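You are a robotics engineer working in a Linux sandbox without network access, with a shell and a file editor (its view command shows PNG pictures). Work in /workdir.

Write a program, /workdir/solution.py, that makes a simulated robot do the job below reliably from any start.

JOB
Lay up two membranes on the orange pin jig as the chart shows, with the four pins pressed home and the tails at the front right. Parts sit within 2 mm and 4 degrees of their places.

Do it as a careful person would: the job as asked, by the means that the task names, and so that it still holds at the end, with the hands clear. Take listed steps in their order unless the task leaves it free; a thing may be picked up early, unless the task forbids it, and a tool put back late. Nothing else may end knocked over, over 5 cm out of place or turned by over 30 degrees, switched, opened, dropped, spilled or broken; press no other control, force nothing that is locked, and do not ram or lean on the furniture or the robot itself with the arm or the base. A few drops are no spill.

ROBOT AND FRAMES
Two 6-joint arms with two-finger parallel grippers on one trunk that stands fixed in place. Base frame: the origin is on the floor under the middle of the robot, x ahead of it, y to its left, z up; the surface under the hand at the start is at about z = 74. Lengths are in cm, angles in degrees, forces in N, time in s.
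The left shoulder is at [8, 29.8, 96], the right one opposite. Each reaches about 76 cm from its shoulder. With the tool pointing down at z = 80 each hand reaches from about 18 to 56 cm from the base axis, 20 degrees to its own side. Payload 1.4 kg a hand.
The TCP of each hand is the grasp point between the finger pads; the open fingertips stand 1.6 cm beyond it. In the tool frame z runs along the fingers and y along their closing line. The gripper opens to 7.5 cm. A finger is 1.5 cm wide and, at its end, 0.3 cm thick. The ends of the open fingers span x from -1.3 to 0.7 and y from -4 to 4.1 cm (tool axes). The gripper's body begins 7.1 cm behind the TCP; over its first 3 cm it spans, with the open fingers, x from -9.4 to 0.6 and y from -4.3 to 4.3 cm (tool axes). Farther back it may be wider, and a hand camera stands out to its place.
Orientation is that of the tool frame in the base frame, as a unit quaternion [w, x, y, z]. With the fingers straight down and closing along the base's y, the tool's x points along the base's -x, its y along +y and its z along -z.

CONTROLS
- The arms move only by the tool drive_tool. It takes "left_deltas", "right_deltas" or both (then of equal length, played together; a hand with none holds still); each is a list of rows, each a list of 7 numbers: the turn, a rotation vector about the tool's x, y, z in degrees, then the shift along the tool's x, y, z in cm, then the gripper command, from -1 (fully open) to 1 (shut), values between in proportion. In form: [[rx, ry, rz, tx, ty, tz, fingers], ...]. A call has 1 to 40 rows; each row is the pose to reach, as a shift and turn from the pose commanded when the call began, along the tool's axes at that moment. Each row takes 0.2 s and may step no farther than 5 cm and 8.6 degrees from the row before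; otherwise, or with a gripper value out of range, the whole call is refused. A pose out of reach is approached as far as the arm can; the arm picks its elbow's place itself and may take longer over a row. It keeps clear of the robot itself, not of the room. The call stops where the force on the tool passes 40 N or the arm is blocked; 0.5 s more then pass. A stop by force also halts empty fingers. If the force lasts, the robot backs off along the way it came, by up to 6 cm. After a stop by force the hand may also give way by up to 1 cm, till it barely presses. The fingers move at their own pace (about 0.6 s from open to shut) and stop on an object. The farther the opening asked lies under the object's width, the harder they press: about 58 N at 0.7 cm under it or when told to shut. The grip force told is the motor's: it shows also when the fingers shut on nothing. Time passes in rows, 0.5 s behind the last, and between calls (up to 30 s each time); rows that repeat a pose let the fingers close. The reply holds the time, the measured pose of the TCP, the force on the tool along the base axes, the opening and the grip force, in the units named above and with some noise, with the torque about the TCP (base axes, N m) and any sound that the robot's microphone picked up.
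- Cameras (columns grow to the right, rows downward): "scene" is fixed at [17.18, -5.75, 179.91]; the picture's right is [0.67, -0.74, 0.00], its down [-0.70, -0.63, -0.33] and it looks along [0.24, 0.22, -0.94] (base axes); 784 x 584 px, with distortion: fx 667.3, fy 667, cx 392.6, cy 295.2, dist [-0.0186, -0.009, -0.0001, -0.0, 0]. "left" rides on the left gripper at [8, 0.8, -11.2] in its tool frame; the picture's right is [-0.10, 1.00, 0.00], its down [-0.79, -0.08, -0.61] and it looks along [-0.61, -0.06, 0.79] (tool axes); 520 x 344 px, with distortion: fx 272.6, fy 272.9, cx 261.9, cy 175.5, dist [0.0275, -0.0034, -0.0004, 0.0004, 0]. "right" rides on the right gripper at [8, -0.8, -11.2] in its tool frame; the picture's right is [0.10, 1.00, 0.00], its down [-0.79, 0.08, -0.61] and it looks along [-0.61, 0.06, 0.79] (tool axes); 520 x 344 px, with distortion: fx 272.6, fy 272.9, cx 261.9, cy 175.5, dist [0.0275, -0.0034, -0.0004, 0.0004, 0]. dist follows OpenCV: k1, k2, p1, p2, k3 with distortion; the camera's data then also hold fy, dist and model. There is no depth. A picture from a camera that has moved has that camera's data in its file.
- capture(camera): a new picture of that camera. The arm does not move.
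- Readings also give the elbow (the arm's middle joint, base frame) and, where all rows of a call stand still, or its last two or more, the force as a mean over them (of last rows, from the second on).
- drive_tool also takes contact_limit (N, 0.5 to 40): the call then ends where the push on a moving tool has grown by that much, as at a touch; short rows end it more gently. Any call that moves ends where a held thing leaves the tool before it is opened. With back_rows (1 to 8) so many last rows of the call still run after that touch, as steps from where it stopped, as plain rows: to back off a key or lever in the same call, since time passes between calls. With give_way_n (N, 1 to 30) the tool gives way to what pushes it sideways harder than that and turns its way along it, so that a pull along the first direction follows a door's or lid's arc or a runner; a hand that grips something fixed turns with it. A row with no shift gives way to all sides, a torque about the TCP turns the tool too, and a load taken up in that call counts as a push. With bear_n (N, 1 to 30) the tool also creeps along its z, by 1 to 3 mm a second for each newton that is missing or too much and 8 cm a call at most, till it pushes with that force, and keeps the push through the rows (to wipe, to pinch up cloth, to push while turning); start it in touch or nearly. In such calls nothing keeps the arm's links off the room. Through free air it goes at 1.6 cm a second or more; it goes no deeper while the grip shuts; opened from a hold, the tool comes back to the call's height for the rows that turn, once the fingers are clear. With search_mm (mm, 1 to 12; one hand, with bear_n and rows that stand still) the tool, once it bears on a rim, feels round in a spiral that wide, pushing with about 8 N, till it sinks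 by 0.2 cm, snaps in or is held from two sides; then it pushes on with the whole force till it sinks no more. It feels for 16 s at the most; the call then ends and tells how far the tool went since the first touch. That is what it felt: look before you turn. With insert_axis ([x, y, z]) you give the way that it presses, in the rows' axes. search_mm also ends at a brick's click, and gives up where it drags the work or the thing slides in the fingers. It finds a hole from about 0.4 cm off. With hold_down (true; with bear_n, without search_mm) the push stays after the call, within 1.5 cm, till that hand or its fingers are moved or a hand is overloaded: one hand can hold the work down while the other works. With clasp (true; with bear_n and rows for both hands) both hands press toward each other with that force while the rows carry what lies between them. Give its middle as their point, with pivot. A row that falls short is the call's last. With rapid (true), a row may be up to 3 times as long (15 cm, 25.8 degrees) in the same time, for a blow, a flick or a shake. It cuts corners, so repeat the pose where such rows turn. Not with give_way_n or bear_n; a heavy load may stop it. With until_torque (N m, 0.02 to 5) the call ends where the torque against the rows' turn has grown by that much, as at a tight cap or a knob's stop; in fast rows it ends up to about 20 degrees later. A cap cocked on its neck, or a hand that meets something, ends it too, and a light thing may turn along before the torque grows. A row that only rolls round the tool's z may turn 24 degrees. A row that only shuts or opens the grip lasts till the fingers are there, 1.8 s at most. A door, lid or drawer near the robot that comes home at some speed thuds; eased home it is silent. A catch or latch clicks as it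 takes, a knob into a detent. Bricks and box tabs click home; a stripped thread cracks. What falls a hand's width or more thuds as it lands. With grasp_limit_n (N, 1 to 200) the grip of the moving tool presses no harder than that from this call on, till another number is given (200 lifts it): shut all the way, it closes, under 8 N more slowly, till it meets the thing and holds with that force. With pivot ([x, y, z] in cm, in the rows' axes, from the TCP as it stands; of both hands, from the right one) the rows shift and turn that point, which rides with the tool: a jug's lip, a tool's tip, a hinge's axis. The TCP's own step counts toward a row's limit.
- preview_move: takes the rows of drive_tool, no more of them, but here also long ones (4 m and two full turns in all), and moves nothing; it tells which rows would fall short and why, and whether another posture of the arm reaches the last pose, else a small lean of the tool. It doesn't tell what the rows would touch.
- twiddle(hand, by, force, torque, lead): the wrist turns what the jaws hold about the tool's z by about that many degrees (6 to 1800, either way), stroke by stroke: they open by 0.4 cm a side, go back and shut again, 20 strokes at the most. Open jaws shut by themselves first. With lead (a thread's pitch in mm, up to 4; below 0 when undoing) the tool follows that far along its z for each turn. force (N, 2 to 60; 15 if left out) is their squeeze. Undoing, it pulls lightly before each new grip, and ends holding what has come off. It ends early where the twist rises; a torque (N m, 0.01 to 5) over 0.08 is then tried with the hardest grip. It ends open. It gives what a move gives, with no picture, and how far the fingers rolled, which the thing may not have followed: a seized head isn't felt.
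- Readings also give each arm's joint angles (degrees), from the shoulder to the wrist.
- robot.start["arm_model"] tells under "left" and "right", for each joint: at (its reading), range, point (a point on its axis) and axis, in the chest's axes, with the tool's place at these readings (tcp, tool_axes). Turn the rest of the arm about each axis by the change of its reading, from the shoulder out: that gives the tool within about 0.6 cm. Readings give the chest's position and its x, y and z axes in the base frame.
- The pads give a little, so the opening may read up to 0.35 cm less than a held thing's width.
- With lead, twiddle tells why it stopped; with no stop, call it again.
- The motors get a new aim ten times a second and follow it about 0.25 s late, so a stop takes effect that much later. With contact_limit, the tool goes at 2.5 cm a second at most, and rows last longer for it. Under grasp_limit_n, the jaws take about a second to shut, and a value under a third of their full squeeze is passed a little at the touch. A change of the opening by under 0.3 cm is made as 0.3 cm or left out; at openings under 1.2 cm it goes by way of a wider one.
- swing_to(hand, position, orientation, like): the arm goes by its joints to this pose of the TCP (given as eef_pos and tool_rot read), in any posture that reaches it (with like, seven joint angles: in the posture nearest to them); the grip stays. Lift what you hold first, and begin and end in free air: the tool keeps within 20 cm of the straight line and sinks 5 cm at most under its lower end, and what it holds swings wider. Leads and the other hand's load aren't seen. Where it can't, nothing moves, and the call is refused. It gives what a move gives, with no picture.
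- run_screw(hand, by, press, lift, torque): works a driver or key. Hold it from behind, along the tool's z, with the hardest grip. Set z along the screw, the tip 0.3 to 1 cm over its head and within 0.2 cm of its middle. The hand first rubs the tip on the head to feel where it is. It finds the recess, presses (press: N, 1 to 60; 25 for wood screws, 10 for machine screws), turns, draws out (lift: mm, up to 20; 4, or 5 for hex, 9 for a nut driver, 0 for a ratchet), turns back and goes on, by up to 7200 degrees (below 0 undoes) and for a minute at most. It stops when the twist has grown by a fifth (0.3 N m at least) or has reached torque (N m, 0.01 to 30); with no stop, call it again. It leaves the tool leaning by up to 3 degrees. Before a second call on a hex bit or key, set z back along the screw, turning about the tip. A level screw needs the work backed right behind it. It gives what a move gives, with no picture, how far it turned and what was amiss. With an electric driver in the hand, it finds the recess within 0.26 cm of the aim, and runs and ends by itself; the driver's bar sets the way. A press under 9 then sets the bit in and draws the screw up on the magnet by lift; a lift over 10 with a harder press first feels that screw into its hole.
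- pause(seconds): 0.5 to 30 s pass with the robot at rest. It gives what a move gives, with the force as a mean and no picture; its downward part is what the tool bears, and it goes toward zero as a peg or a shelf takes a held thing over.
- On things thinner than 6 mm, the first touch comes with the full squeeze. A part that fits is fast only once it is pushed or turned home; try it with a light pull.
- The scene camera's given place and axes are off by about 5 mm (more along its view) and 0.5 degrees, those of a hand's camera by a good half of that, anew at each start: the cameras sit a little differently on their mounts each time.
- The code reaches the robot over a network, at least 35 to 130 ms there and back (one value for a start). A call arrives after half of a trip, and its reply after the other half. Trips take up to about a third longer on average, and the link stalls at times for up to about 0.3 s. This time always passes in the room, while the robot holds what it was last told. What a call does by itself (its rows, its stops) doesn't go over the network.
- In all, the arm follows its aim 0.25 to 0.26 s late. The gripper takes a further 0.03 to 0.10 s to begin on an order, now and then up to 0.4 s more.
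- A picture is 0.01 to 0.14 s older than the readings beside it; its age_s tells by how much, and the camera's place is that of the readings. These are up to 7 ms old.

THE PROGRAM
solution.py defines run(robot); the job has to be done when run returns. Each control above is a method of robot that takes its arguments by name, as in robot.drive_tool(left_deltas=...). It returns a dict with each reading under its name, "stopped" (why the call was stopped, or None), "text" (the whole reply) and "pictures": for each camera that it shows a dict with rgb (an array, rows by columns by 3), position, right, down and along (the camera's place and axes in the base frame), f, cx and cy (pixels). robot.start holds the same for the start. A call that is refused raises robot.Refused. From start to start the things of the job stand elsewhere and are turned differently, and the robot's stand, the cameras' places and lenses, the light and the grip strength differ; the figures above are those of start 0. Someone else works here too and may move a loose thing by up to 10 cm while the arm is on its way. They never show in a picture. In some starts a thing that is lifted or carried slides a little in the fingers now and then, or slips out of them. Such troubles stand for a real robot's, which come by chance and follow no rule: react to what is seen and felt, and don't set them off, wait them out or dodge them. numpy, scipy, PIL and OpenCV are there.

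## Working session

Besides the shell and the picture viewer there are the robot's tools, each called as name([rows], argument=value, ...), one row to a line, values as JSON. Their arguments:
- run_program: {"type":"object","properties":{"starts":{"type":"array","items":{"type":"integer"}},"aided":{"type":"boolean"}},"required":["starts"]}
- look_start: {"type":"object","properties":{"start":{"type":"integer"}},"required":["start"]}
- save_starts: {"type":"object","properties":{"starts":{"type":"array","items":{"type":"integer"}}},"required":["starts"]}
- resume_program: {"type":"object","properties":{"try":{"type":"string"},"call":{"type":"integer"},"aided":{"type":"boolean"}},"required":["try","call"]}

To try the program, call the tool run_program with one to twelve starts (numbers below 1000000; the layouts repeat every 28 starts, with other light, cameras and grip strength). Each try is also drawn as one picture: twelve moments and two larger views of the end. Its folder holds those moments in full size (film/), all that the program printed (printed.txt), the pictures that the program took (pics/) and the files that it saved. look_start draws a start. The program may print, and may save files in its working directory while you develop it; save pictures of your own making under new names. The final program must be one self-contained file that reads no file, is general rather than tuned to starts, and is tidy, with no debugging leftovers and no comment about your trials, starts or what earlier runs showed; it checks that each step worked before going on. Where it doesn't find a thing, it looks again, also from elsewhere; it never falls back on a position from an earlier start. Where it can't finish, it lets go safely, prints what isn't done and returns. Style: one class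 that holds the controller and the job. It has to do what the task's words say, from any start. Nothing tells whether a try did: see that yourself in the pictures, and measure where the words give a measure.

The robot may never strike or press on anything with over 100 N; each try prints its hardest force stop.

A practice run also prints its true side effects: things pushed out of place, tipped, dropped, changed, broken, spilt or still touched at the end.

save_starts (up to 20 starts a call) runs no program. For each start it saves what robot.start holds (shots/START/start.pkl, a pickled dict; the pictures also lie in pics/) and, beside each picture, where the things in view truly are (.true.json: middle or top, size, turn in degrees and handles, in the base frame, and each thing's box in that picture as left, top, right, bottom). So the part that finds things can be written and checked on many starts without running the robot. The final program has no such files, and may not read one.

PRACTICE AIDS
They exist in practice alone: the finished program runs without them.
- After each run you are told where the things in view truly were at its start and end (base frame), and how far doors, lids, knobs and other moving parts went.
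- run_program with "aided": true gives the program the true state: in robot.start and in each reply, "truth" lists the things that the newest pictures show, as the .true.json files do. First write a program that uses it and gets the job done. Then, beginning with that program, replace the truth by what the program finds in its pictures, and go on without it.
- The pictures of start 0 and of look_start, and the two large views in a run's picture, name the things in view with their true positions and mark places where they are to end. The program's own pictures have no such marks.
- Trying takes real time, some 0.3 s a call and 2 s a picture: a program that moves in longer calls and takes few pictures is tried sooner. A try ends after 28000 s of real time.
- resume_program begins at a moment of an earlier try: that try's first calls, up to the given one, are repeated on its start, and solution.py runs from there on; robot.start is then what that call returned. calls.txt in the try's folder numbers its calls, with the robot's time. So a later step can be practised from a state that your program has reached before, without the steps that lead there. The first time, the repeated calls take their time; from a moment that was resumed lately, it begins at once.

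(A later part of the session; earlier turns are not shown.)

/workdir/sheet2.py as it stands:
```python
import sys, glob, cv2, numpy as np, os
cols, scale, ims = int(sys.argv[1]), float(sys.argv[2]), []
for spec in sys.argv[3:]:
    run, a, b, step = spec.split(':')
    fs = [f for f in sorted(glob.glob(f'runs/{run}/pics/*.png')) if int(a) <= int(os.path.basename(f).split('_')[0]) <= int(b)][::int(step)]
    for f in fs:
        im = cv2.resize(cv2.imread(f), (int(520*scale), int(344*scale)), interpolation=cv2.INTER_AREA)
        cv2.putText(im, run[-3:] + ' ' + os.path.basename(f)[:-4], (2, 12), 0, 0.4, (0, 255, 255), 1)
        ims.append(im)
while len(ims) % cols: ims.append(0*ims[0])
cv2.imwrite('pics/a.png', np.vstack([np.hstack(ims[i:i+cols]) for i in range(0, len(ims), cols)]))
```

```bash
cd /workdir && python3 sig.py 080
```

```text
080_start210 S003 ^2 ^1 ^1 l19(30,25)x5 l32(49,28)x5 l48(31,29)x5 l61(49,12)x7 ^1 l83(30,22)x4 l93(41,28)x6 l110(29,18)x5 l123(41,12)x6 l140(44,49)x6 l156(48,20)x4 ^1 r172(52,-15)x4 ^1 r187(52,-15)x4 r200(39,15)x3 ^1 l214(51,43)x4 l228(39,20)x5 ^1 l244(36,-5)x6 l260(48,22)x3 ^1 l272(36,54)x4 l284(39,20)x3 ^1 l296(45,-9)x4 l307(48,20)x7 ^1
080_start211 S003 ^2 ^1 ^1 l21(33,-0)x6 l36(54,13)x7 l56(32,-3)x5 l69(54,-3)x5 ^1 l86(32,-7)x4 l96(46,13)x6 ^1 r117(31,-9)x4 r127(46,-2)x5 l144(53,38)x4 l156(53,7)x6 ^1 r176(58,-24)x4 r189(44,3)x6 ^1 r208(41,-30)x5 r222(44,3)x4 ^1 l238(44,35)x8 l263(58,38)x4 l274(53,7)x6 ^1 l293(40,37)x4 l305(53,7)x7 ^1 r326(48,-25)x4 r338(45,5)x5 ^1
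080_start212 S004 ^1 ^1 l13(22,11)x6 l29(44,18)x8 l51(23,4)x7 l69(44,2)x5 ^1 l86(23,8)x4 l97(36,18)x6 l114(22,14)x5 l127(36,2)x7 l146(31,38)x5 l160(43,10)x3 ^1 r174(41,-15)x4 r186(34,11)x6 ^1 l206(40,37)x4 l218(43,10)x4 ^1 r234(24,-21)x9 r257(34,11)x4 ^1 r271(32,-17)x4 r283(34,11)x4 ^1 l297(22,44)x5 l312(42,15)x4 ^1
080_start213 S004 ^1 ^1 l14(31,7)x5 l27(54,13)x6 r46(32,-1)x6 r62(54,-4)x7 l83(31,11)x5 l96(45,13)x7 r117(32,3)x7 r134(45,-4)x10 l161(48,35)x5 l175(53,5)x5 ^1 r193(51,-20)x4 r205(44,4)x3 ^1 l219(57,35)x4 l231(45,5)x3 ^1 l243(33,-19)x4 l254(53,5)x6 ^1 l273(39,34)x4 l284(53,5)x5 ^1 r302(42,-20)x6 r317(45,4)x3 ^1
080_start214 S003 ^2 ^1 ^1 l19(30,18)x5 l33(49,23)x6 ^1 l53(29,15)x6 l68(49,7)x6 ^1 l88(29,12)x4 l98(41,23)x5 l113(28,9)x5 l126(40,7)x6 l143(43,46)x6 l159(47,15)x4 ^1 r176(54,-18)x4 r190(40,11)x7 ^1 l212(51,49)x4 l225(39,15)x3 ^1 l237(37,-11)x6 l253(47,15)x5 ^1 l270(34,44)x4 l281(48,15)x1 ^1 l287(48,15)x1 ^1 l292(47,15)x3 ^1 r306(46,-16)x6 r321(40,11)x6 ^1
080_start215 S004 ^1 ^1 l14(33,19)x5 l27(54,18)x7 l47(32,15)x5 l60(54,3)x6 l77(33,12)x5 l90(46,18)x5 l106(34,9)x5 l118(46,2)x9 l142(49,41)x4 l154(53,10)x5 ^1 r173(51,-23)x4 r185(57,-23)x4 r197(44,10)x6 ^1 r216(39,-23)x4 r228(44,9)x4 ^1 l244(50,42)x4 l257(56,42)x4 l270(53,10)x5 ^1 l286(38,39)x4 l297(53,10)x6 ^1 r317(47,-23)x5 r330(44,9)x4 ^1
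080_start216 S004 ^2 ^2 ^1 l24(30,16)x5 l39(43,16)x5 ^1 l54(46,18)x7 ^1 l78(46,18)x7 ^1 l101(47,17)x7 ^1 l124(37,16)x2 ^1 l130(39,15)x2 l138(50,16)x5 l152(29,13)x5 l164(53,0)x23 ^1 l218(28,9)x4 l227(42,14)x10 ^1 l254(27,6)x4 l263(45,-2)x16 l300(45,37)x4 l312(51,8)x3 ^1 r325(54,-24)x4 r336(43,3)x3 ^1 l349(54,35)x5 l363(51,8)x3 ^1 r376(36,-28)x4 ^2 r391(38,-20)x3 r401(43,5)x3 ^1 r413(45,-26)x6 r428(43,3)x7 ^1 l449(36,38)x4 l460(51,8)x5 ^1
080_start217 S003 ^2 ^1 ^1 l19(38,15)x6 l35(59,28)x6 l52(38,12)x5 l65(60,12)x5 l81(39,9)x5 l93(52,28)x5 l108(39,6)x5 l121(52,12)x17 l161(44,49)x4 ^1 l176(49,51)x3 l186(59,20)x7 ^1 r208(53,-11)x5 r221(47,-12)x7 ^1 l246(65,30)x2 l251(61,28)x1 l254(58,34)x3 l262(58,29)x1 ^1 l269(60,15)x3 r279(62,-19)x6 r296(47,12)x4 ^1 l312(45,-8)x5 l325(47,22)x4 ^1 l339(58,53)x4 l351(56,16)x5 ^1 l367(41,48)x4 l379(55,16)x3 ^1 ^1 r394(54,-18)x5 r407(47,13)x8 ^1
080_start218 S004 ^2 ^3 ^1 l27(32,6)x5 l40(54,14)x15 r79(34,-5)x5 r91(55,-2)x6 l109(33,3)x5 l121(46,14)x5 ^1 r139(34,-1)x4 r149(47,-2)x6 r165(55,-32)x4 r177(46,6)x3 ^1 l191(51,34)x4 l202(54,6)x4 ^1 l217(58,30)x4 l229(46,6)x3 ^1 r243(37,-27)x4 r254(54,1)x7 ^1 l276(42,38)x5 l291(54,6)x5 ^1 r308(47,-27)x4 r320(46,6)x3 ^1
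080_start219 S003 ^1 ^1 l12(35,16)x5 l25(54,28)x5 ^1 l42(34,13)x4 l52(53,12)x7 ^1 l75(34,9)x4 l85(46,28)x6 ^1 l105(34,6)x4 l115(45,12)x8 l138(47,52)x4 l150(53,21)x6 ^2 l172(52,-3)x4 l184(44,26)x3 ^1 l196(36,-11)x4 l208(52,23)x6 ^1 l227(54,44)x4 l239(44,14)x5 ^1 l256(39,55)x4 l267(53,21)x5 ^1 l284(45,-10)x4 l295(44,21)x6 ^1
080_start220 S004 ^1 ^2 l15(30,7)x4 l26(51,16)x6 ^1 l46(31,4)x4 l57(51,-0)x5 ^1 l74(31,0)x4 l84(43,16)x8 ^1 l109(31,-3)x4 l119(43,-1)x6 l137(40,37)x4 l149(50,8)x6 ^1 r170(54,-27)x5 r185(41,9)x3 ^1 l199(49,36)x4 l211(50,7)x3 ^1 r224(37,-19)x4 r236(42,8)x4 ^1 l252(31,35)x4 l262(50,7)x4 ^1 r278(46,-23)x6 r294(42,8)x7 ^1
080_start222 S003 ^1 ^1 ^1 l17(24,0)x5 l30(44,18)x9 l54(24,10)x5 l66(44,3)x30 ^1 l139(24,7)x4 l149(36,18)x7 l168(24,4)x5 l180(36,3)x6 l197(39,39)x4 l209(43,10)x4 ^1 r225(51,-23)x4 r238(34,10)x3 ^1 l251(48,42)x4 l265(43,10)x4 ^1 r281(33,-21)x4 r292(34,10)x4 ^1 l308(31,37)x4 l319(43,11)x3 ^1 r332(42,-22)x4 r344(34,10)x4 ^1
```

View /workdir/runs/080_start216/film.png

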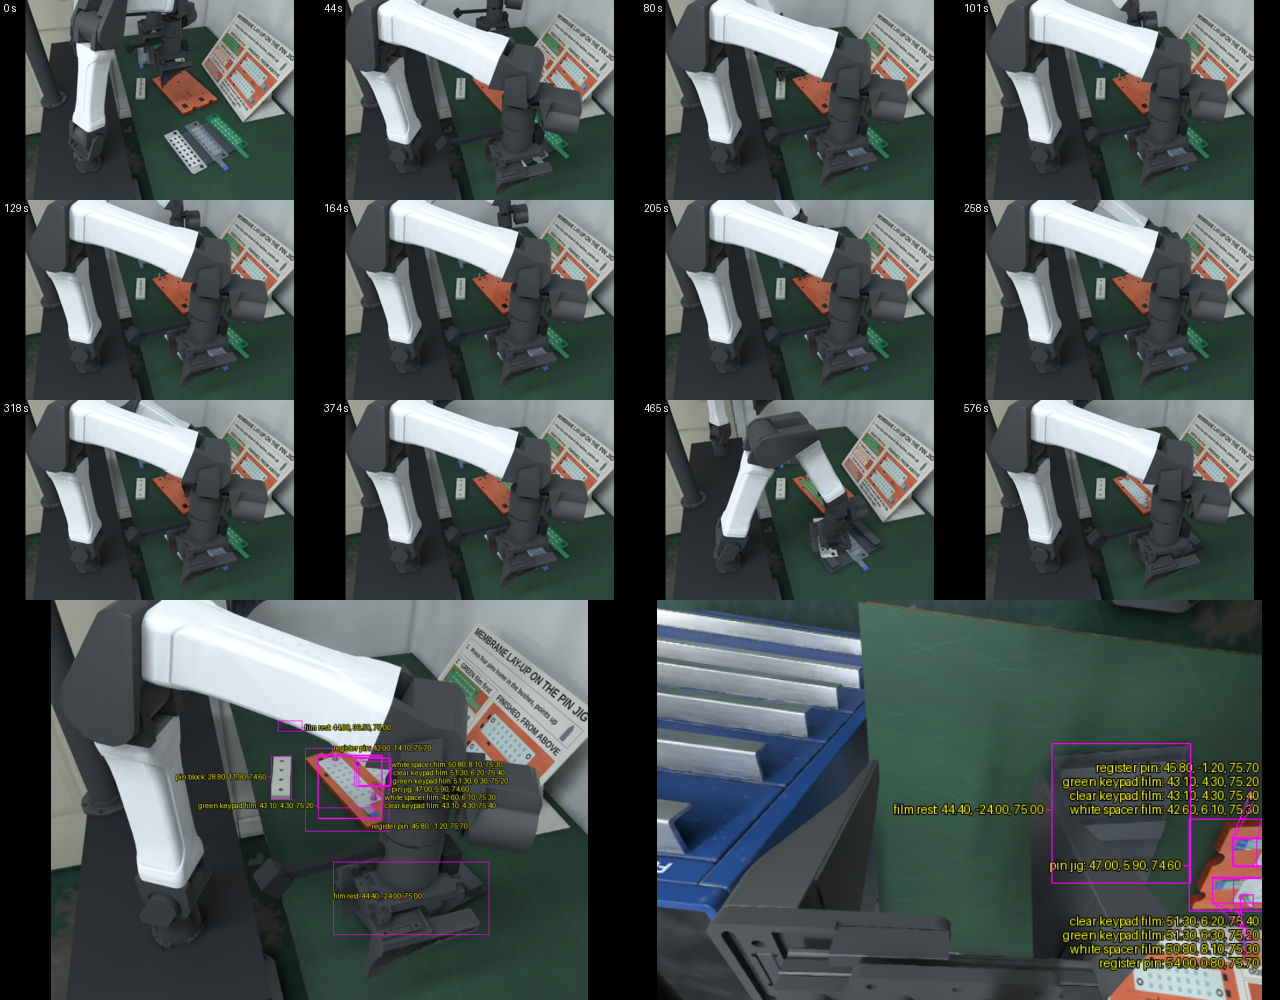

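```bash
cd /workdir && python3 sheet2.py 6 0.45 080_start210:176:190:1 080_start214:281:294:1 080_start216:30:138:3 080_start216:380:398:1
```

```text
(no output)
```

View /workdir/pics/a.png

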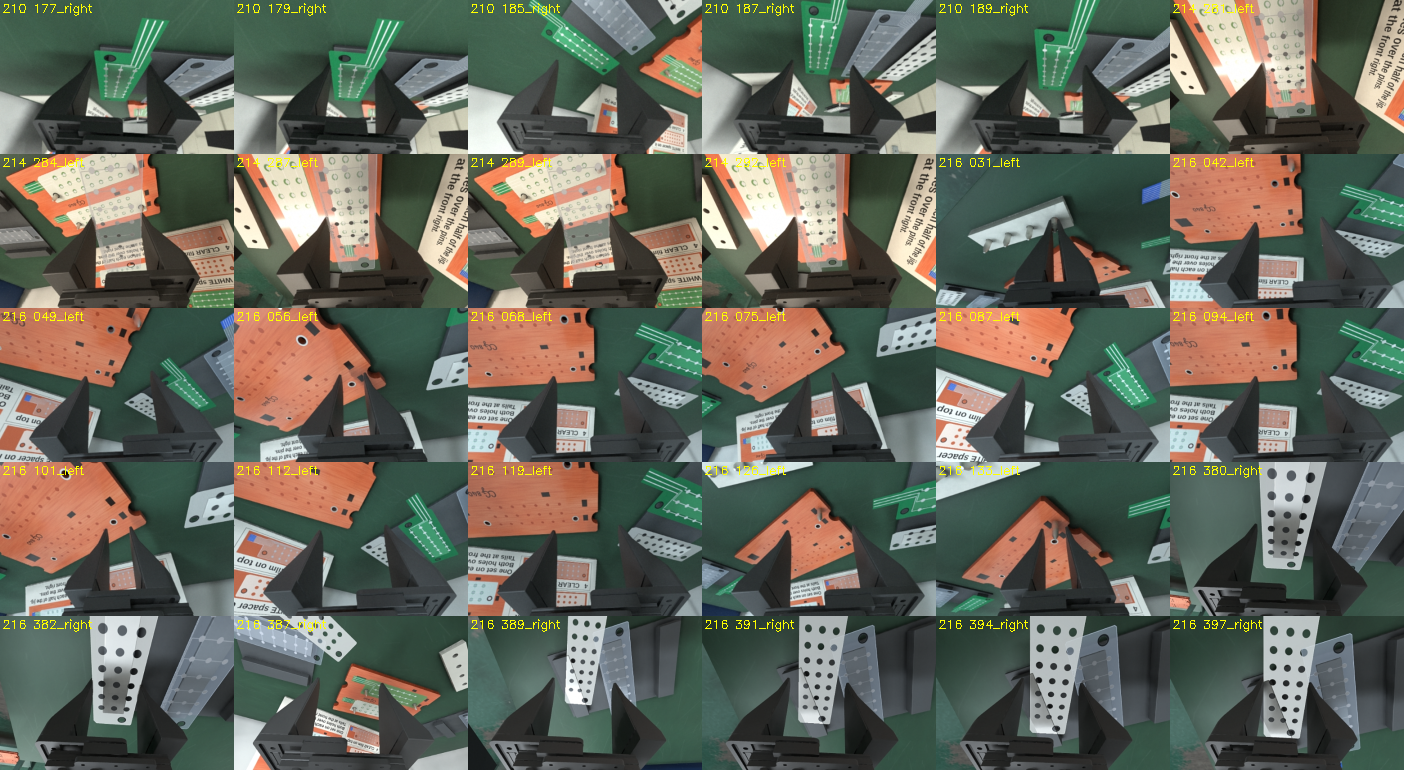

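run_program(starts=[223,224,225,227,249,254,233,245,239,277,282,228])

```text
start 223: the program ran to its end; ended at 384 s after 328 calls; force stops 0; side effects: none; picture: runs/081_start223/film.png
truly, at the start (base frame, cm): pin jig middle [48.5, 14.0, 74.6], turned -90.0 degrees; clear keypad film middle [38.8, 47.9, 76.0], turned -126.0 degrees; green keypad film middle [46.1, 42.5, 76.0], turned -126.0 degrees; white spacer film middle [54.4, 38.7, 76.0], turned -126.0 degrees; white spacer film middle [41.2, -18.4, 76.0], turned -81.0 degrees; clear keypad film middle [50.4, -18.9, 76.0], turned -81.0 degrees; green keypad film middle [59.3, -17.5, 76.0], turned -81.0 degrees; register pin middle [34.8, 12.1, 75.7], turned -107.0 degrees; register pin middle [33.8, 8.8, 75.7], turned -107.0 degrees; register pin middle [32.8, 5.6, 75.7], turned -107.0 degrees; register pin middle [31.8, 2.3, 75.7], turned -107.0 degrees; pin block middle [33.3, 7.2, 74.6], turned -107.0 degrees; film rest middle [47.2, 44.1, 75.0], turned -126.0 degrees; film rest middle [50.1, -17.0, 75.0], turned -81.0 degrees; lay-up chart middle [74.3, 17.2, 87.3], turned -89.0 degrees
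truly, at the end (base frame, cm): pin jig middle [48.5, 14.0, 74.6], turned -90.0 degrees; clear keypad film middle [52.8, 13.3, 75.4], turned -90.0 degrees; green keypad film middle [52.7, 13.3, 75.2], turned -90.0 degrees; white spacer film middle [52.7, 15.2, 75.3], turned -90.0 degrees; white spacer film middle [44.4, 15.2, 75.3], turned -90.0 degrees; clear keypad film middle [44.4, 13.3, 75.4], turned -90.0 degrees; green keypad film middle [44.3, 13.3, 75.2], turned -90.0 degrees; register pin middle [54.0, 23.1, 75.7], turned -97.0 degrees; register pin middle [54.0, 7.3, 75.7], turned -106.0 degrees; register pin middle [45.6, 7.3, 75.7], turned -123.0 degrees; register pin middle [45.7, 23.1, 75.7], turned -98.0 degrees; film rest middle [47.2, 44.1, 75.0], turned -126.0 degrees; film rest middle [48.1, -17.6, 75.0], turned -81.0 degrees
Done: both membranes are laid up.

start 224: the program ran to its end; ended at 426 s after 324 calls; force stops 0; side effects: none; picture: runs/081_start224/film.png
truly, at the start (base frame, cm): pin jig middle [48.5, 19.0, 74.6], turned -90.0 degrees; clear keypad film middle [38.9, 49.0, 76.0], turned -115.0 degrees; green keypad film middle [47.1, 45.2, 76.0], turned -115.0 degrees; white spacer film middle [56.0, 43.1, 76.0], turned -115.0 degrees; white spacer film middle [39.4, -14.5, 76.0], turned -80.0 degrees; clear keypad film middle [48.6, -14.8, 76.0], turned -80.0 degrees; green keypad film middle [57.5, -13.2, 76.0], turned -80.0 degrees; register pin middle [31.4, 26.9, 75.7], turned -90.0 degrees; register pin middle [31.4, 23.5, 75.7], turned -90.0 degrees; register pin middle [31.4, 20.1, 75.7], turned -90.0 degrees; register pin middle [31.4, 16.7, 75.7], turned -90.0 degrees; pin block middle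 [31.4, 21.8, 74.6], turned -90.0 degrees; film rest middle [48.3, -12.9, 75.0], turned -80.0 degrees; film rest middle [47.9, 46.9, 75.0], turned -115.0 degrees
truly, at the end (base frame, cm): pin jig middle [44.7, 17.7, 74.6], turned -88.0 degrees; clear keypad film middle [48.9, 17.1, 75.4], turned -88.0 degrees; green keypad film middle [48.9, 17.1, 75.2], turned -88.0 degrees; white spacer film middle [48.8, 19.0, 75.3], turned -88.0 degrees; white spacer film middle [40.5, 18.8, 75.3], turned -88.0 degrees; clear keypad film middle [40.5, 16.8, 75.4], turned -88.0 degrees; green keypad film middle [40.5, 16.9, 75.2], turned -88.0 degrees; register pin middle [49.9, 27.0, 75.7], turned -83.0 degrees; register pin middle [50.4, 11.2, 75.7], turned -95.0 degrees; register pin middle [41.5, 26.7, 75.7], turned -84.0 degrees; register pin middle [42.0, 10.9, 75.7], turned -100.0 degrees; film rest middle [47.9, 46.9, 75.0], turned -115.0 degrees; pin block middle [31.4, 21.8, 74.6], turned -90.0 degrees; digital scale tare button middle [56.2, -70.5, 97.9], slid to -0.0 (shut 0.0, open 0.2); digital scale middle [64.8, -65.0, 96.9], turned -90.0 degrees
truly, parts that move: digital scale tare button slides from 0 (shut) to 2 (open) mm: -0 at the start, -0 to -0 on the way, -0 at the end
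Done: both membranes are laid up.

start 225: the program ran to its end; ended at 436 s after 325 calls; force stops 0; side effects: none; picture: runs/081_start225/film.png
truly, at the start (base frame, cm): pin jig middle [53.5, -1.0, 74.6], turned -90.0 degrees; clear keypad film middle [38.1, 28.1, 76.0], turned -82.0 degrees; green keypad film middle [47.0, 29.4, 76.0], turned -82.0 degrees; white spacer film middle [55.7, 32.5, 76.0], turned -82.0 degrees; white spacer film middle [41.7, -27.5, 76.0], turned -99.0 degrees; clear keypad film middle [50.3, -30.9, 76.0], turned -99.0 degrees; green keypad film middle [59.1, -32.4, 76.0], turned -99.0 degrees; register pin middle [37.2, 6.4, 75.7], turned -95.0 degrees; register pin middle [37.0, 3.0, 75.7], turned -95.0 degrees; register pin middle [36.7, -0.4, 75.7], turned -95.0 degrees; register pin middle [36.4, -3.8, 75.7], turned -95.0 degrees; pin block middle [36.8, 1.3, 74.6], turned -95.0 degrees; film rest middle [50.6, -29.0, 75.0], turned -99.0 degrees; film rest middle [46.8, 31.3, 75.0], turned -82.0 degrees
truly, at the end (base frame, cm): pin jig middle [53.8, 1.6, 74.6], turned -87.0 degrees; clear keypad film middle [58.1, 1.1, 75.4], turned -87.0 degrees; green keypad film middle [58.0, 1.1, 75.2], turned -87.0 degrees; white spacer film middle [57.9, 3.0, 75.3], turned -87.0 degrees; white spacer film middle [49.5, 2.6, 75.3], turned -87.0 degrees; clear keypad film middle [49.7, 0.7, 75.4], turned -87.0 degrees; green keypad film middle [49.7, 0.6, 75.2], turned -87.0 degrees; register pin middle [58.8, 11.0, 75.7], turned -106.0 degrees; register pin middle [50.4, 10.5, 75.7], turned -104.0 degrees; register pin middle [51.3, -5.3, 75.7], turned -65.0 degrees; register pin middle [59.7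, -4.8, 75.7], turned -64.0 degrees; door lever middle [13.9, 67.2, 102.1], turned to -0.0 degrees (shut 0.0, open 40.0); film rest middle [46.8, 31.3, 75.0], turned -82.0 degrees; film rest middle [47.9, -29.0, 75.0], turned -100.0 degrees; door middle [-15.0, 67.2, 99.9], turned to 0.0 degrees (shut 0.0, open 100.0)
truly, parts that move: door lever turns from 0 (shut) to 40 (open) degrees: -0 at the start, -0 to -0 on the way, -0 at the end; door turns from 0 (shut) to 100 (open) degrees: 0 at the start, 0 to 0 on the way, 0 at the end
Done: both membranes are laid up.

start 227: the program ran to its end; ended at 349 s after 278 calls; force stops 0; side effects: none; picture: runs/081_start227/film.png
truly, at the start (base frame, cm): pin jig middle [43.5, 9.0, 74.6], turned -90.0 degrees; clear keypad film middle [29.4, 36.8, 76.0], turned -89.0 degrees; green keypad film middle [38.4, 37.0, 76.0], turned -89.0 degrees; white spacer film middle [47.4, 39.1, 76.0], turned -89.0 degrees; white spacer film middle [36.1, -18.6, 76.0], turned -103.0 degrees; clear keypad film middle [44.4, -22.5, 76.0], turned -103.0 degrees; green keypad film middle [53.2, -24.5, 76.0], turned -103.0 degrees; register pin middle [29.2, 17.0, 75.7], turned -87.0 degrees; register pin middle [29.3, 13.6, 75.7], turned -87.0 degrees; register pin middle [29.5, 10.2, 75.7], turned -87.0 degrees; register pin middle [29.7, 6.8, 75.7], turned -87.0 degrees; pin block middle [29.4, 11.9, 74.6], turned -87.0 degrees; film rest middle [38.4, 38.9, 75.0], turned -89.0 degrees; film rest middle [44.9, -20.6, 75.0], turned -103.0 degrees; lay-up chart middle [71.7, 17.2, 87.3], turned -87.0 degrees
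truly, at the end (base frame, cm): pin jig middle [43.5, 9.0, 74.6], turned -90.0 degrees; clear keypad film middle [47.7, 8.3, 75.4], turned -90.0 degrees; green keypad film middle [47.8, 8.3, 75.2], turned -90.0 degrees; white spacer film middle [47.7, 10.2, 75.3], turned -90.0 degrees; white spacer film middle [39.4, 10.2, 75.3], turned -90.0 degrees; clear keypad film middle [39.3, 8.3, 75.4], turned -90.0 degrees; green keypad film middle [39.3, 8.3, 75.2], turned -90.0 degrees; register pin middle [40.6, 2.3, 75.7], turned -82.0 degrees; register pin middle [49.0, 18.1, 75.7], turned -68.0 degrees; register pin middle [49.0, 2.3, 75.7], turned -78.0 degrees; register pin middle [40.7, 18.1, 75.7], turned -63.0 degrees; film rest middle [38.4, 38.9, 75.0], turned -89.0 degrees; pin block middle [29.2, 11.8, 74.6], turned -88.0 degrees; film rest middle [44.9, -20.6, 75.0], turned -103.0 degrees; door lever middle [3.9, 77.2, 102.1], turned to -0.0 degrees (shut 0.0, open 40.0)
truly, parts that move: door lever turns from 0 (shut) to 40 (open) degrees: -0 at the start, -0 to -0 on the way, -0 at the end
Done: both membranes are laid up.

start 249: the program ran to its end; ended at 832 s after 578 calls; force stops 0; side effects: none; picture: runs/081_start249/film.png
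truly, at the start (base frame, cm): pin jig middle [47.1, 5.0, 74.6], turned 92.0 degrees; clear keypad film middle [34.7, 33.6, 76.0], turned -89.0 degrees; green keypad film middle [43.7, 33.7, 76.0], turned -89.0 degrees; white spacer film middle [52.7, 35.7, 76.0], turned -89.0 degrees; white spacer film middle [35.6, -22.4, 76.0], turned -82.0 degrees; clear keypad film middle [44.8, -23.0, 76.0], turned -82.0 degrees; green keypad film middle [53.7, -21.7, 76.0], turned -82.0 degrees; register pin middle [34.0, 9.5, 75.5], turned -38.0 degrees; register pin middle [33.2, 0.4, 75.7], turned -86.0 degrees; register pin middle [33.4, -3.0, 75.7], turned -86.0 degrees; register pin middle [33.7, -6.4, 75.7], turned -86.0 degrees; film rest middle [44.6, -21.1, 75.0], turned -82.0 degrees; pin block middle [33.3, -1.3, 74.6], turned -86.0 degrees; film rest middle [43.7, 35.6, 75.0], turned -89.0 degrees; lay-up chart middle [76.2, -5.7, 87.3], turned -92.0 degrees
truly, at the end (base frame, cm): pin jig middle [46.4, 4.9, 74.6], turned -88.0 degrees; clear keypad film middle [50.6, 4.4, 75.4], turned -88.0 degrees; green keypad film middle [50.7, 4.4, 75.2], turned -88.0 degrees; white spacer film middle [50.5, 6.3, 75.3], turned -88.0 degrees; white spacer film middle [42.2, 6.0, 75.3], turned -88.0 degrees; clear keypad film middle [42.2, 4.1, 75.4], turned -88.0 degrees; green keypad film middle [42.2, 4.1, 75.2], turned -88.0 degrees; register pin middle [43.7, -1.8, 75.7], turned 154.0 degrees; register pin middle [52.1, -1.6, 75.7], turned 70.0 degrees; register pin middle [43.2, 13.9, 75.7], turned 108.0 degrees; register pin middle [51.6, 14.2, 75.7], turned 120.0 degrees; film rest middle [43.7, 35.6, 75.0], turned -89.0 degrees; film rest middle [44.6,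 -21.1, 75.0], turned -82.0 degrees
Done: both membranes are laid up.

start 254: the program ran to its end; ended at 828 s after 590 calls; force stops 0; side effects: none; picture: runs/081_start254/film.png
truly, at the start (base frame, cm): pin jig middle [52.9, 2.2, 74.6], turned 103.0 degrees; clear keypad film middle [37.5, 29.6, 76.0], turned -83.0 degrees; green keypad film middle [46.4, 30.6, 76.0], turned -83.0 degrees; white spacer film middle [55.2, 33.6, 76.0], turned -83.0 degrees; white spacer film middle [33.4, -27.0, 76.0], turned -83.0 degrees; clear keypad film middle [42.6, -27.8, 76.0], turned -83.0 degrees; green keypad film middle [51.5, -26.7, 76.0], turned -83.0 degrees; register pin middle [32.2, 10.4, 75.7], turned -82.0 degrees; register pin middle [32.7, 7.1, 75.7], turned -82.0 degrees; register pin middle [33.2, 3.7, 75.7], turned -82.0 degrees; register pin middle [36.8, -9.1, 75.5], turned -173.0 degrees; film rest middle [42.3, -25.9, 75.0], turned -83.0 degrees; film rest middle [46.2, 32.5, 75.0], turned -83.0 degrees; door lever middle [8.9, 72.2, 102.1], turned to -0.0 degrees (shut 0.0, open 40.0); pin block middle [32.9, 5.4, 74.6], turned -82.0 degrees
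truly, at the end (base frame, cm): pin jig middle [51.5, 4.5, 74.6], turned -88.0 degrees; clear keypad film middle [55.8, 4.0, 75.4], turned -88.0 degrees; green keypad film middle [55.7, 4.0, 75.2], turned -88.0 degrees; white spacer film middle [55.6, 5.8, 75.3], turned -88.0 degrees; white spacer film middle [47.3, 5.6, 75.3], turned -88.0 degrees; clear keypad film middle [47.4, 3.6, 75.4], turned -88.0 degrees; green keypad film middle [47.3, 3.7, 75.2], turned -88.0 degrees; register pin middle [57.3, -2.0, 75.7], turned 49.0 degrees; register pin middle [56.7, 13.8, 75.7], turned 105.0 degrees; register pin middle [48.3, 13.5, 75.7], turned 102.0 degrees; register pin middle [48.9, -2.3, 75.7], turned 23.0 degrees; film rest middle [46.3, 32.5, 75.0], turned -83.0 degrees; door lever middle [8.9, 72.2, 102.1], turned to -0.0 degrees (shut 0.0, open 40.0); film rest middle [42.3, -25.9, 75.0], turned -83.0 degrees
truly, parts that move: door lever turns from 0 (shut) to 40 (open) degrees: -0 at the start, -0 to -0 on the way, -0 at the end
Done: both membranes are laid up.

start 233: the program ran to its end; ended at 370 s after 287 calls; force stops 0; side effects: none; picture: runs/081_start233/film.png
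truly, at the start (base frame, cm): pin jig middle [51.5, 10.2, 74.6], turned -80.0 degrees; clear keypad film middle [38.5, 37.1, 76.0], turned -86.0 degrees; green keypad film middle [47.5, 37.7, 76.0], turned -86.0 degrees; white spacer film middle [56.4, 40.2, 76.0], turned -86.0 degrees; white spacer film middle [39.1, -19.0, 76.0], turned -87.0 degrees; clear keypad film middle [48.1, -20.4, 76.0], turned -87.0 degrees; green keypad film middle [57.1, -19.9, 76.0], turned -87.0 degrees; register pin middle [35.5, 5.4, 75.7], turned -92.0 degrees; register pin middle [35.4, 2.0, 75.7], turned -92.0 degrees; register pin middle [35.3, -1.4, 75.7], turned -92.0 degrees; register pin middle [35.2, -4.8, 75.7], turned -92.0 degrees; film rest middle [47.4, 39.6, 75.0], turned -86.0 degrees; pin block middle [35.4, 0.3, 74.6], turned -92.0 degrees; lay-up chart middle [76.1, 13.5, 87.3], turned -89.0 degrees; film rest middle [48.0, -18.5, 75.0], turned -87.0 degrees
truly, at the end (base frame, cm): pin jig middle [51.6, 10.2, 74.6], turned -80.0 degrees; clear keypad film middle [55.9, 10.2, 75.4], turned -80.0 degrees; green keypad film middle [55.9, 10.2, 75.2], turned -80.0 degrees; white spacer film middle [47.2, 10.6, 75.3], turned -80.0 degrees; white spacer film middle [55.6, 12.1, 75.3], turned -80.0 degrees; clear keypad film middle [47.6, 8.8, 75.4], turned -80.0 degrees; green keypad film middle [47.7, 8.7, 75.2], turned -80.0 degrees; register pin middle [55.5, 20.1, 75.7], turned -92.0 degrees; register pin middle [47.2, 18.6, 75.7], turned -108.0 degrees; register pin middle [58.2, 4.5, 75.7], turned -114.0 degrees; register pin middle [50.0, 3.1, 75.7], turned -116.0 degrees; film rest middle [47.4, 39.6, 75.0], turned -86.0 degrees; film rest middle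 [45.5, -19.1, 75.0], turned -87.0 degrees
Done: both membranes are laid up.

start 245: the program ran to its end; ended at 444 s after 354 calls; force stops 0; side effects: none; picture: runs/081_start245/film.png
truly, at the start (base frame, cm): pin jig middle [53.5, 19.0, 74.6], turned -90.0 degrees; clear keypad film middle [43.9, 47.8, 76.0], turned -73.0 degrees; green keypad film middle [52.6, 50.4, 76.0], turned -73.0 degrees; white spacer film middle [60.7, 54.8, 76.0], turned -73.0 degrees; white spacer film middle [48.7, -11.5, 76.0], turned -94.0 degrees; clear keypad film middle [57.5, -14.1, 76.0], turned -94.0 degrees; green keypad film middle [66.5, -14.8, 76.0], turned -94.0 degrees; register pin middle [38.1, 15.4, 75.7], turned -86.0 degrees; register pin middle [38.3, 12.0, 75.7], turned -86.0 degrees; register pin middle [38.5, 8.6, 75.7], turned -86.0 degrees; register pin middle [38.8, 5.2, 75.7], turned -86.0 degrees; pin block middle [38.4, 10.3, 74.6], turned -86.0 degrees; film rest middle [52.0, 52.2, 75.0], turned -73.0 degrees
truly, at the end (base frame, cm): pin jig middle [51.7, 16.3, 74.6], turned -89.0 degrees; clear keypad film middle [56.0, 15.7, 75.4], turned -89.0 degrees; green keypad film middle [55.9, 15.7, 75.2], turned -89.0 degrees; white spacer film middle [56.0, 17.5, 75.3], turned -89.0 degrees; white spacer film middle [47.5, 17.4, 75.3], turned -89.0 degrees; clear keypad film middle [47.6, 15.4, 75.4], turned -89.0 degrees; green keypad film middle [47.5, 15.5, 75.2], turned -89.0 degrees; register pin middle [57.4, 9.7, 75.7], turned -111.0 degrees; register pin middle [57.1, 25.5, 75.7], turned -89.0 degrees; register pin middle [48.6, 25.3, 75.7], turned -81.0 degrees; register pin middle [49.0, 9.5, 75.7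], turned -100.0 degrees; film rest middle [49.6, 51.0, 75.0], turned -73.0 degrees; pin block middle [38.4, 10.6, 74.6], turned -87.0 degrees
truly, parts that move: door lever turns from 0 (shut) to 40 (open) degrees: -0 at the start, -0 to -0 on the way, -0 at the end
Done: both membranes are laid up.

start 239: the program ran to its end; ended at 380 s after 313 calls; force stops 0; side effects: none; picture: runs/081_start239/film.png
truly, at the start (base frame, cm): pin jig middle [48.5, 4.0, 74.6], turned -90.0 degrees; clear keypad film middle [44.9, 32.7, 76.0], turned -85.0 degrees; green keypad film middle [53.9, 33.5, 76.0], turned -85.0 degrees; white spacer film middle [62.7, 36.1, 76.0], turned -85.0 degrees; white spacer film middle [39.5, -27.3, 76.0], turned -71.0 degrees; clear keypad film middle [48.7, -26.3, 76.0], turned -71.0 degrees; green keypad film middle [57.2, -23.4, 76.0], turned -71.0 degrees; register pin middle [33.3, 0.5, 75.7], turned -101.0 degrees; register pin middle [32.7, -2.8, 75.7], turned -101.0 degrees; register pin middle [32.0, -6.2, 75.7], turned -101.0 degrees; register pin middle [31.4, -9.5, 75.7], turned -101.0 degrees; pin block middle [32.4, -4.5, 74.6], turned -101.0 degrees; film rest middle [48.1, -24.5, 75.0], turned -71.0 degrees; film rest middle [53.7, 35.4, 75.0], turned -85.0 degrees
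truly, at the end (base frame, cm): pin jig middle [48.5, 4.0, 74.6], turned -90.0 degrees; clear keypad film middle [52.8, 3.3, 75.4], turned -90.0 degrees; green keypad film middle [52.7, 3.3, 75.2], turned -90.0 degrees; white spacer film middle [52.8, 5.2, 75.3], turned -90.0 degrees; white spacer film middle [44.3, 5.1, 75.3], turned -90.0 degrees; clear keypad film middle [44.3, 3.2, 75.4], turned -90.0 degrees; green keypad film middle [44.3, 3.3, 75.2], turned -90.0 degrees; register pin middle [54.0, 13.1, 75.7], turned -100.0 degrees; register pin middle [54.0, -2.7, 75.7], turned -99.0 degrees; register pin middle [45.6, 13.1, 75.7], turned -113.0 degrees; register pin middle [45.6, -2.7, 75.7], turned -62.0 degrees; film rest middle [49.2, 34.5, 75.0], turned -86.0 degrees; film rest middle [48.1, -24.4, 75.0], turned -71.0 degrees
Done: both membranes are laid up.

start 277: the program ran to its end; ended at 863 s after 655 calls; force stops 0; side effects: none; picture: runs/081_start277/film.png
truly, at the start (base frame, cm): pin jig middle [47.1, 5.0, 74.6], turned 92.0 degrees; clear keypad film middle [34.7, 33.6, 76.0], turned -89.0 degrees; green keypad film middle [43.7, 33.7, 76.0], turned -89.0 degrees; white spacer film middle [52.7, 35.7, 76.0], turned -89.0 degrees; white spacer film middle [35.6, -22.4, 76.0], turned -82.0 degrees; clear keypad film middle [44.8, -23.0, 76.0], turned -82.0 degrees; green keypad film middle [53.7, -21.7, 76.0], turned -82.0 degrees; register pin middle [34.0, 9.5, 75.5], turned -38.0 degrees; register pin middle [33.2, 0.4, 75.7], turned -86.0 degrees; register pin middle [33.4, -3.0, 75.7], turned -86.0 degrees; register pin middle [33.7, -6.4, 75.7], turned -86.0 degrees; pin block middle [33.3,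 -1.3, 74.6], turned -86.0 degrees; film rest middle [43.7, 35.6, 75.0], turned -89.0 degrees; film rest middle [44.6, -21.1, 75.0], turned -82.0 degrees
truly, at the end (base frame, cm): pin jig middle [46.9, 4.7, 74.6], turned -87.0 degrees; clear keypad film middle [51.1, 4.2, 75.4], turned -88.0 degrees; green keypad film middle [51.1, 4.2, 75.2], turned -87.0 degrees; white spacer film middle [42.7, 5.8, 75.3], turned -87.0 degrees; white spacer film middle [51.1, 6.1, 75.3], turned -87.0 degrees; clear keypad film middle [42.7, 3.8, 75.4], turned -87.0 degrees; green keypad film middle [42.7, 3.8, 75.2], turned -88.0 degrees; register pin middle [44.3, -2.1, 75.7], turned 156.0 degrees; register pin middle [52.7, -1.7, 75.7], turned 71.0 degrees; register pin middle [43.6, 13.7, 75.7], turned 110.0 degrees; register pin middle [52.0, 14.0, 75.7], turned 118.0 degrees; film rest middle [43.7, 35.6, 75.0], turned -89.0 degrees; film rest middle [44.6, -21.1, 75.0], turned -82.0 degrees
Done: both membranes are laid up.

start 282: the program ran to its end; ended at 911 s after 656 calls; force stops 0; side effects: none; picture: runs/081_start282/film.png
truly, at the start (base frame, cm): pin jig middle [52.9, 2.2, 74.6], turned 103.0 degrees; clear keypad film middle [37.5, 29.6, 76.0], turned -83.0 degrees; green keypad film middle [46.4, 30.6, 76.0], turned -83.0 degrees; white spacer film middle [55.2, 33.6, 76.0], turned -83.0 degrees; white spacer film middle [33.4, -27.0, 76.0], turned -83.0 degrees; clear keypad film middle [42.6, -27.8, 76.0], turned -83.0 degrees; green keypad film middle [51.5, -26.7, 76.0], turned -83.0 degrees; register pin middle [32.2, 10.4, 75.7], turned -82.0 degrees; register pin middle [32.7, 7.1, 75.7], turned -82.0 degrees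; register pin middle [33.2, 3.7, 75.7], turned -82.0 degrees; register pin middle [36.8, -9.1, 75.5], turned -173.0 degrees; pin block middle [32.9, 5.4, 74.6], turned -82.0 degrees; film rest middle [42.3, -25.9, 75.0], turned -83.0 degrees; film rest middle [46.2, 32.5, 75.0], turned -83.0 degrees
truly, at the end (base frame, cm): pin jig middle [50.5, 4.4, 74.6], turned -86.0 degrees; clear keypad film middle [54.8, 4.0, 75.4], turned -86.0 degrees; green keypad film middle [54.8, 4.0, 75.2], turned -86.0 degrees; white spacer film middle [46.2, 5.3, 75.3], turned -86.0 degrees; white spacer film middle [54.7, 5.8, 75.3], turned -86.0 degrees; clear keypad film middle [46.4, 3.4, 75.4], turned -86.0 degrees; green keypad film middle [46.4, 3.4, 75.2], turned -86.0 degrees; register pin middle [47.0, 13.3, 75.7], turned 99.0 degrees; register pin middle [56.5, -1.9, 75.7], turned 56.0 degrees; register pin middle [55.4, 13.9, 75.7], turned 111.0 degrees; register pin middle [48.1, -2.5, 75.7], turned 24.0 degrees; door lever middle [8.9, 72.2, 102.1], turned to -0.0 degrees (shut 0.0, open 40.0); film rest middle [46.2, 32.5, 75.0], turned -83.0 degrees; film rest middle [42.3, -25.9, 75.0], turned -83.0 degrees
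truly, parts that move: door lever turns from 0 (shut) to 40 (open) degrees: -0 at the start, -0 to -0 on the way, -0 at the end
Done: both membranes are laid up.

start 228: the program ran to its end; ended at 403 s after 301 calls; force stops 0; side effects: none; picture: runs/081_start228/film.png
truly, at the start (base frame, cm): pin jig middle [38.5, 19.0, 74.6], turned -90.0 degrees; clear keypad film middle [24.3, 49.3, 76.0], turned -107.0 degrees; green keypad film middle [32.9, 46.7, 76.0], turned -107.0 degrees; white spacer film middle [42.1, 45.9, 76.0], turned -107.0 degrees; white spacer film middle [33.4, -5.7, 76.0], turned -90.0 degrees; clear keypad film middle [42.4, -7.6, 76.0], turned -90.0 degrees; green keypad film middle [51.4, -7.5, 76.0], turned -90.0 degrees; register pin middle [23.8, 12.6, 75.7], turned -87.0 degrees; register pin middle [24.0, 9.2, 75.7], turned -87.0 degrees; register pin middle [24.2, 5.9, 75.7], turned -87.0 degrees; register pin middle [24.4, 2.5, 75.7], turned -87.0 degrees; pin block middle [24.1, 7.5, 74.6], turned -87.0 degrees; film rest middle [42.4, -5.7, 75.0], turned -90.0 degrees; film rest middle [33.5, 48.5, 75.0], turned -107.0 degrees; lay-up chart middle [66.3, 14.9, 87.3], turned -89.0 degrees
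truly, at the end (base frame, cm): pin jig middle [38.6, 19.0, 74.6], turned -90.0 degrees; clear keypad film middle [42.9, 18.3, 75.4], turned -90.0 degrees; green keypad film middle [42.8, 18.3, 75.2], turned -90.0 degrees; white spacer film middle [42.8, 20.2, 75.3], turned -90.0 degrees; white spacer film middle [34.4, 20.1, 75.3], turned -90.0 degrees; clear keypad film middle [34.4, 18.3, 75.4], turned -90.0 degrees; green keypad film middle [34.4, 18.3, 75.2], turned -90.0 degrees; register pin middle [35.7, 12.3, 75.7], turned -26.0 degrees; register pin middle [44.2, 28.0, 75.7], turned -12.0 degrees; register pin middle [44.1, 12.2, 75.7], turned -28.0 degrees; register pin middle [35.8, 28.1, 75.7], turned -2.0 degrees; film rest middle [33.5, 48.5, 75.0], turned -107.0 degrees; digital scale middle [54.8, -65.0, 96.9], turned -90.0 degrees; pin block middle [24.2, 7.6, 74.6], turned -87.0 degrees; top tool chest drawer middle [46.5, -80.0, 86.3], slid to 0.0 (shut 0.0, open 37.5)
truly, parts that move: top tool chest drawer slides from 0 (shut) to 375 (open) mm: 0 at the start, 0 to 0 on the way, 0 at the end
Done: both membranes are laid up.
```

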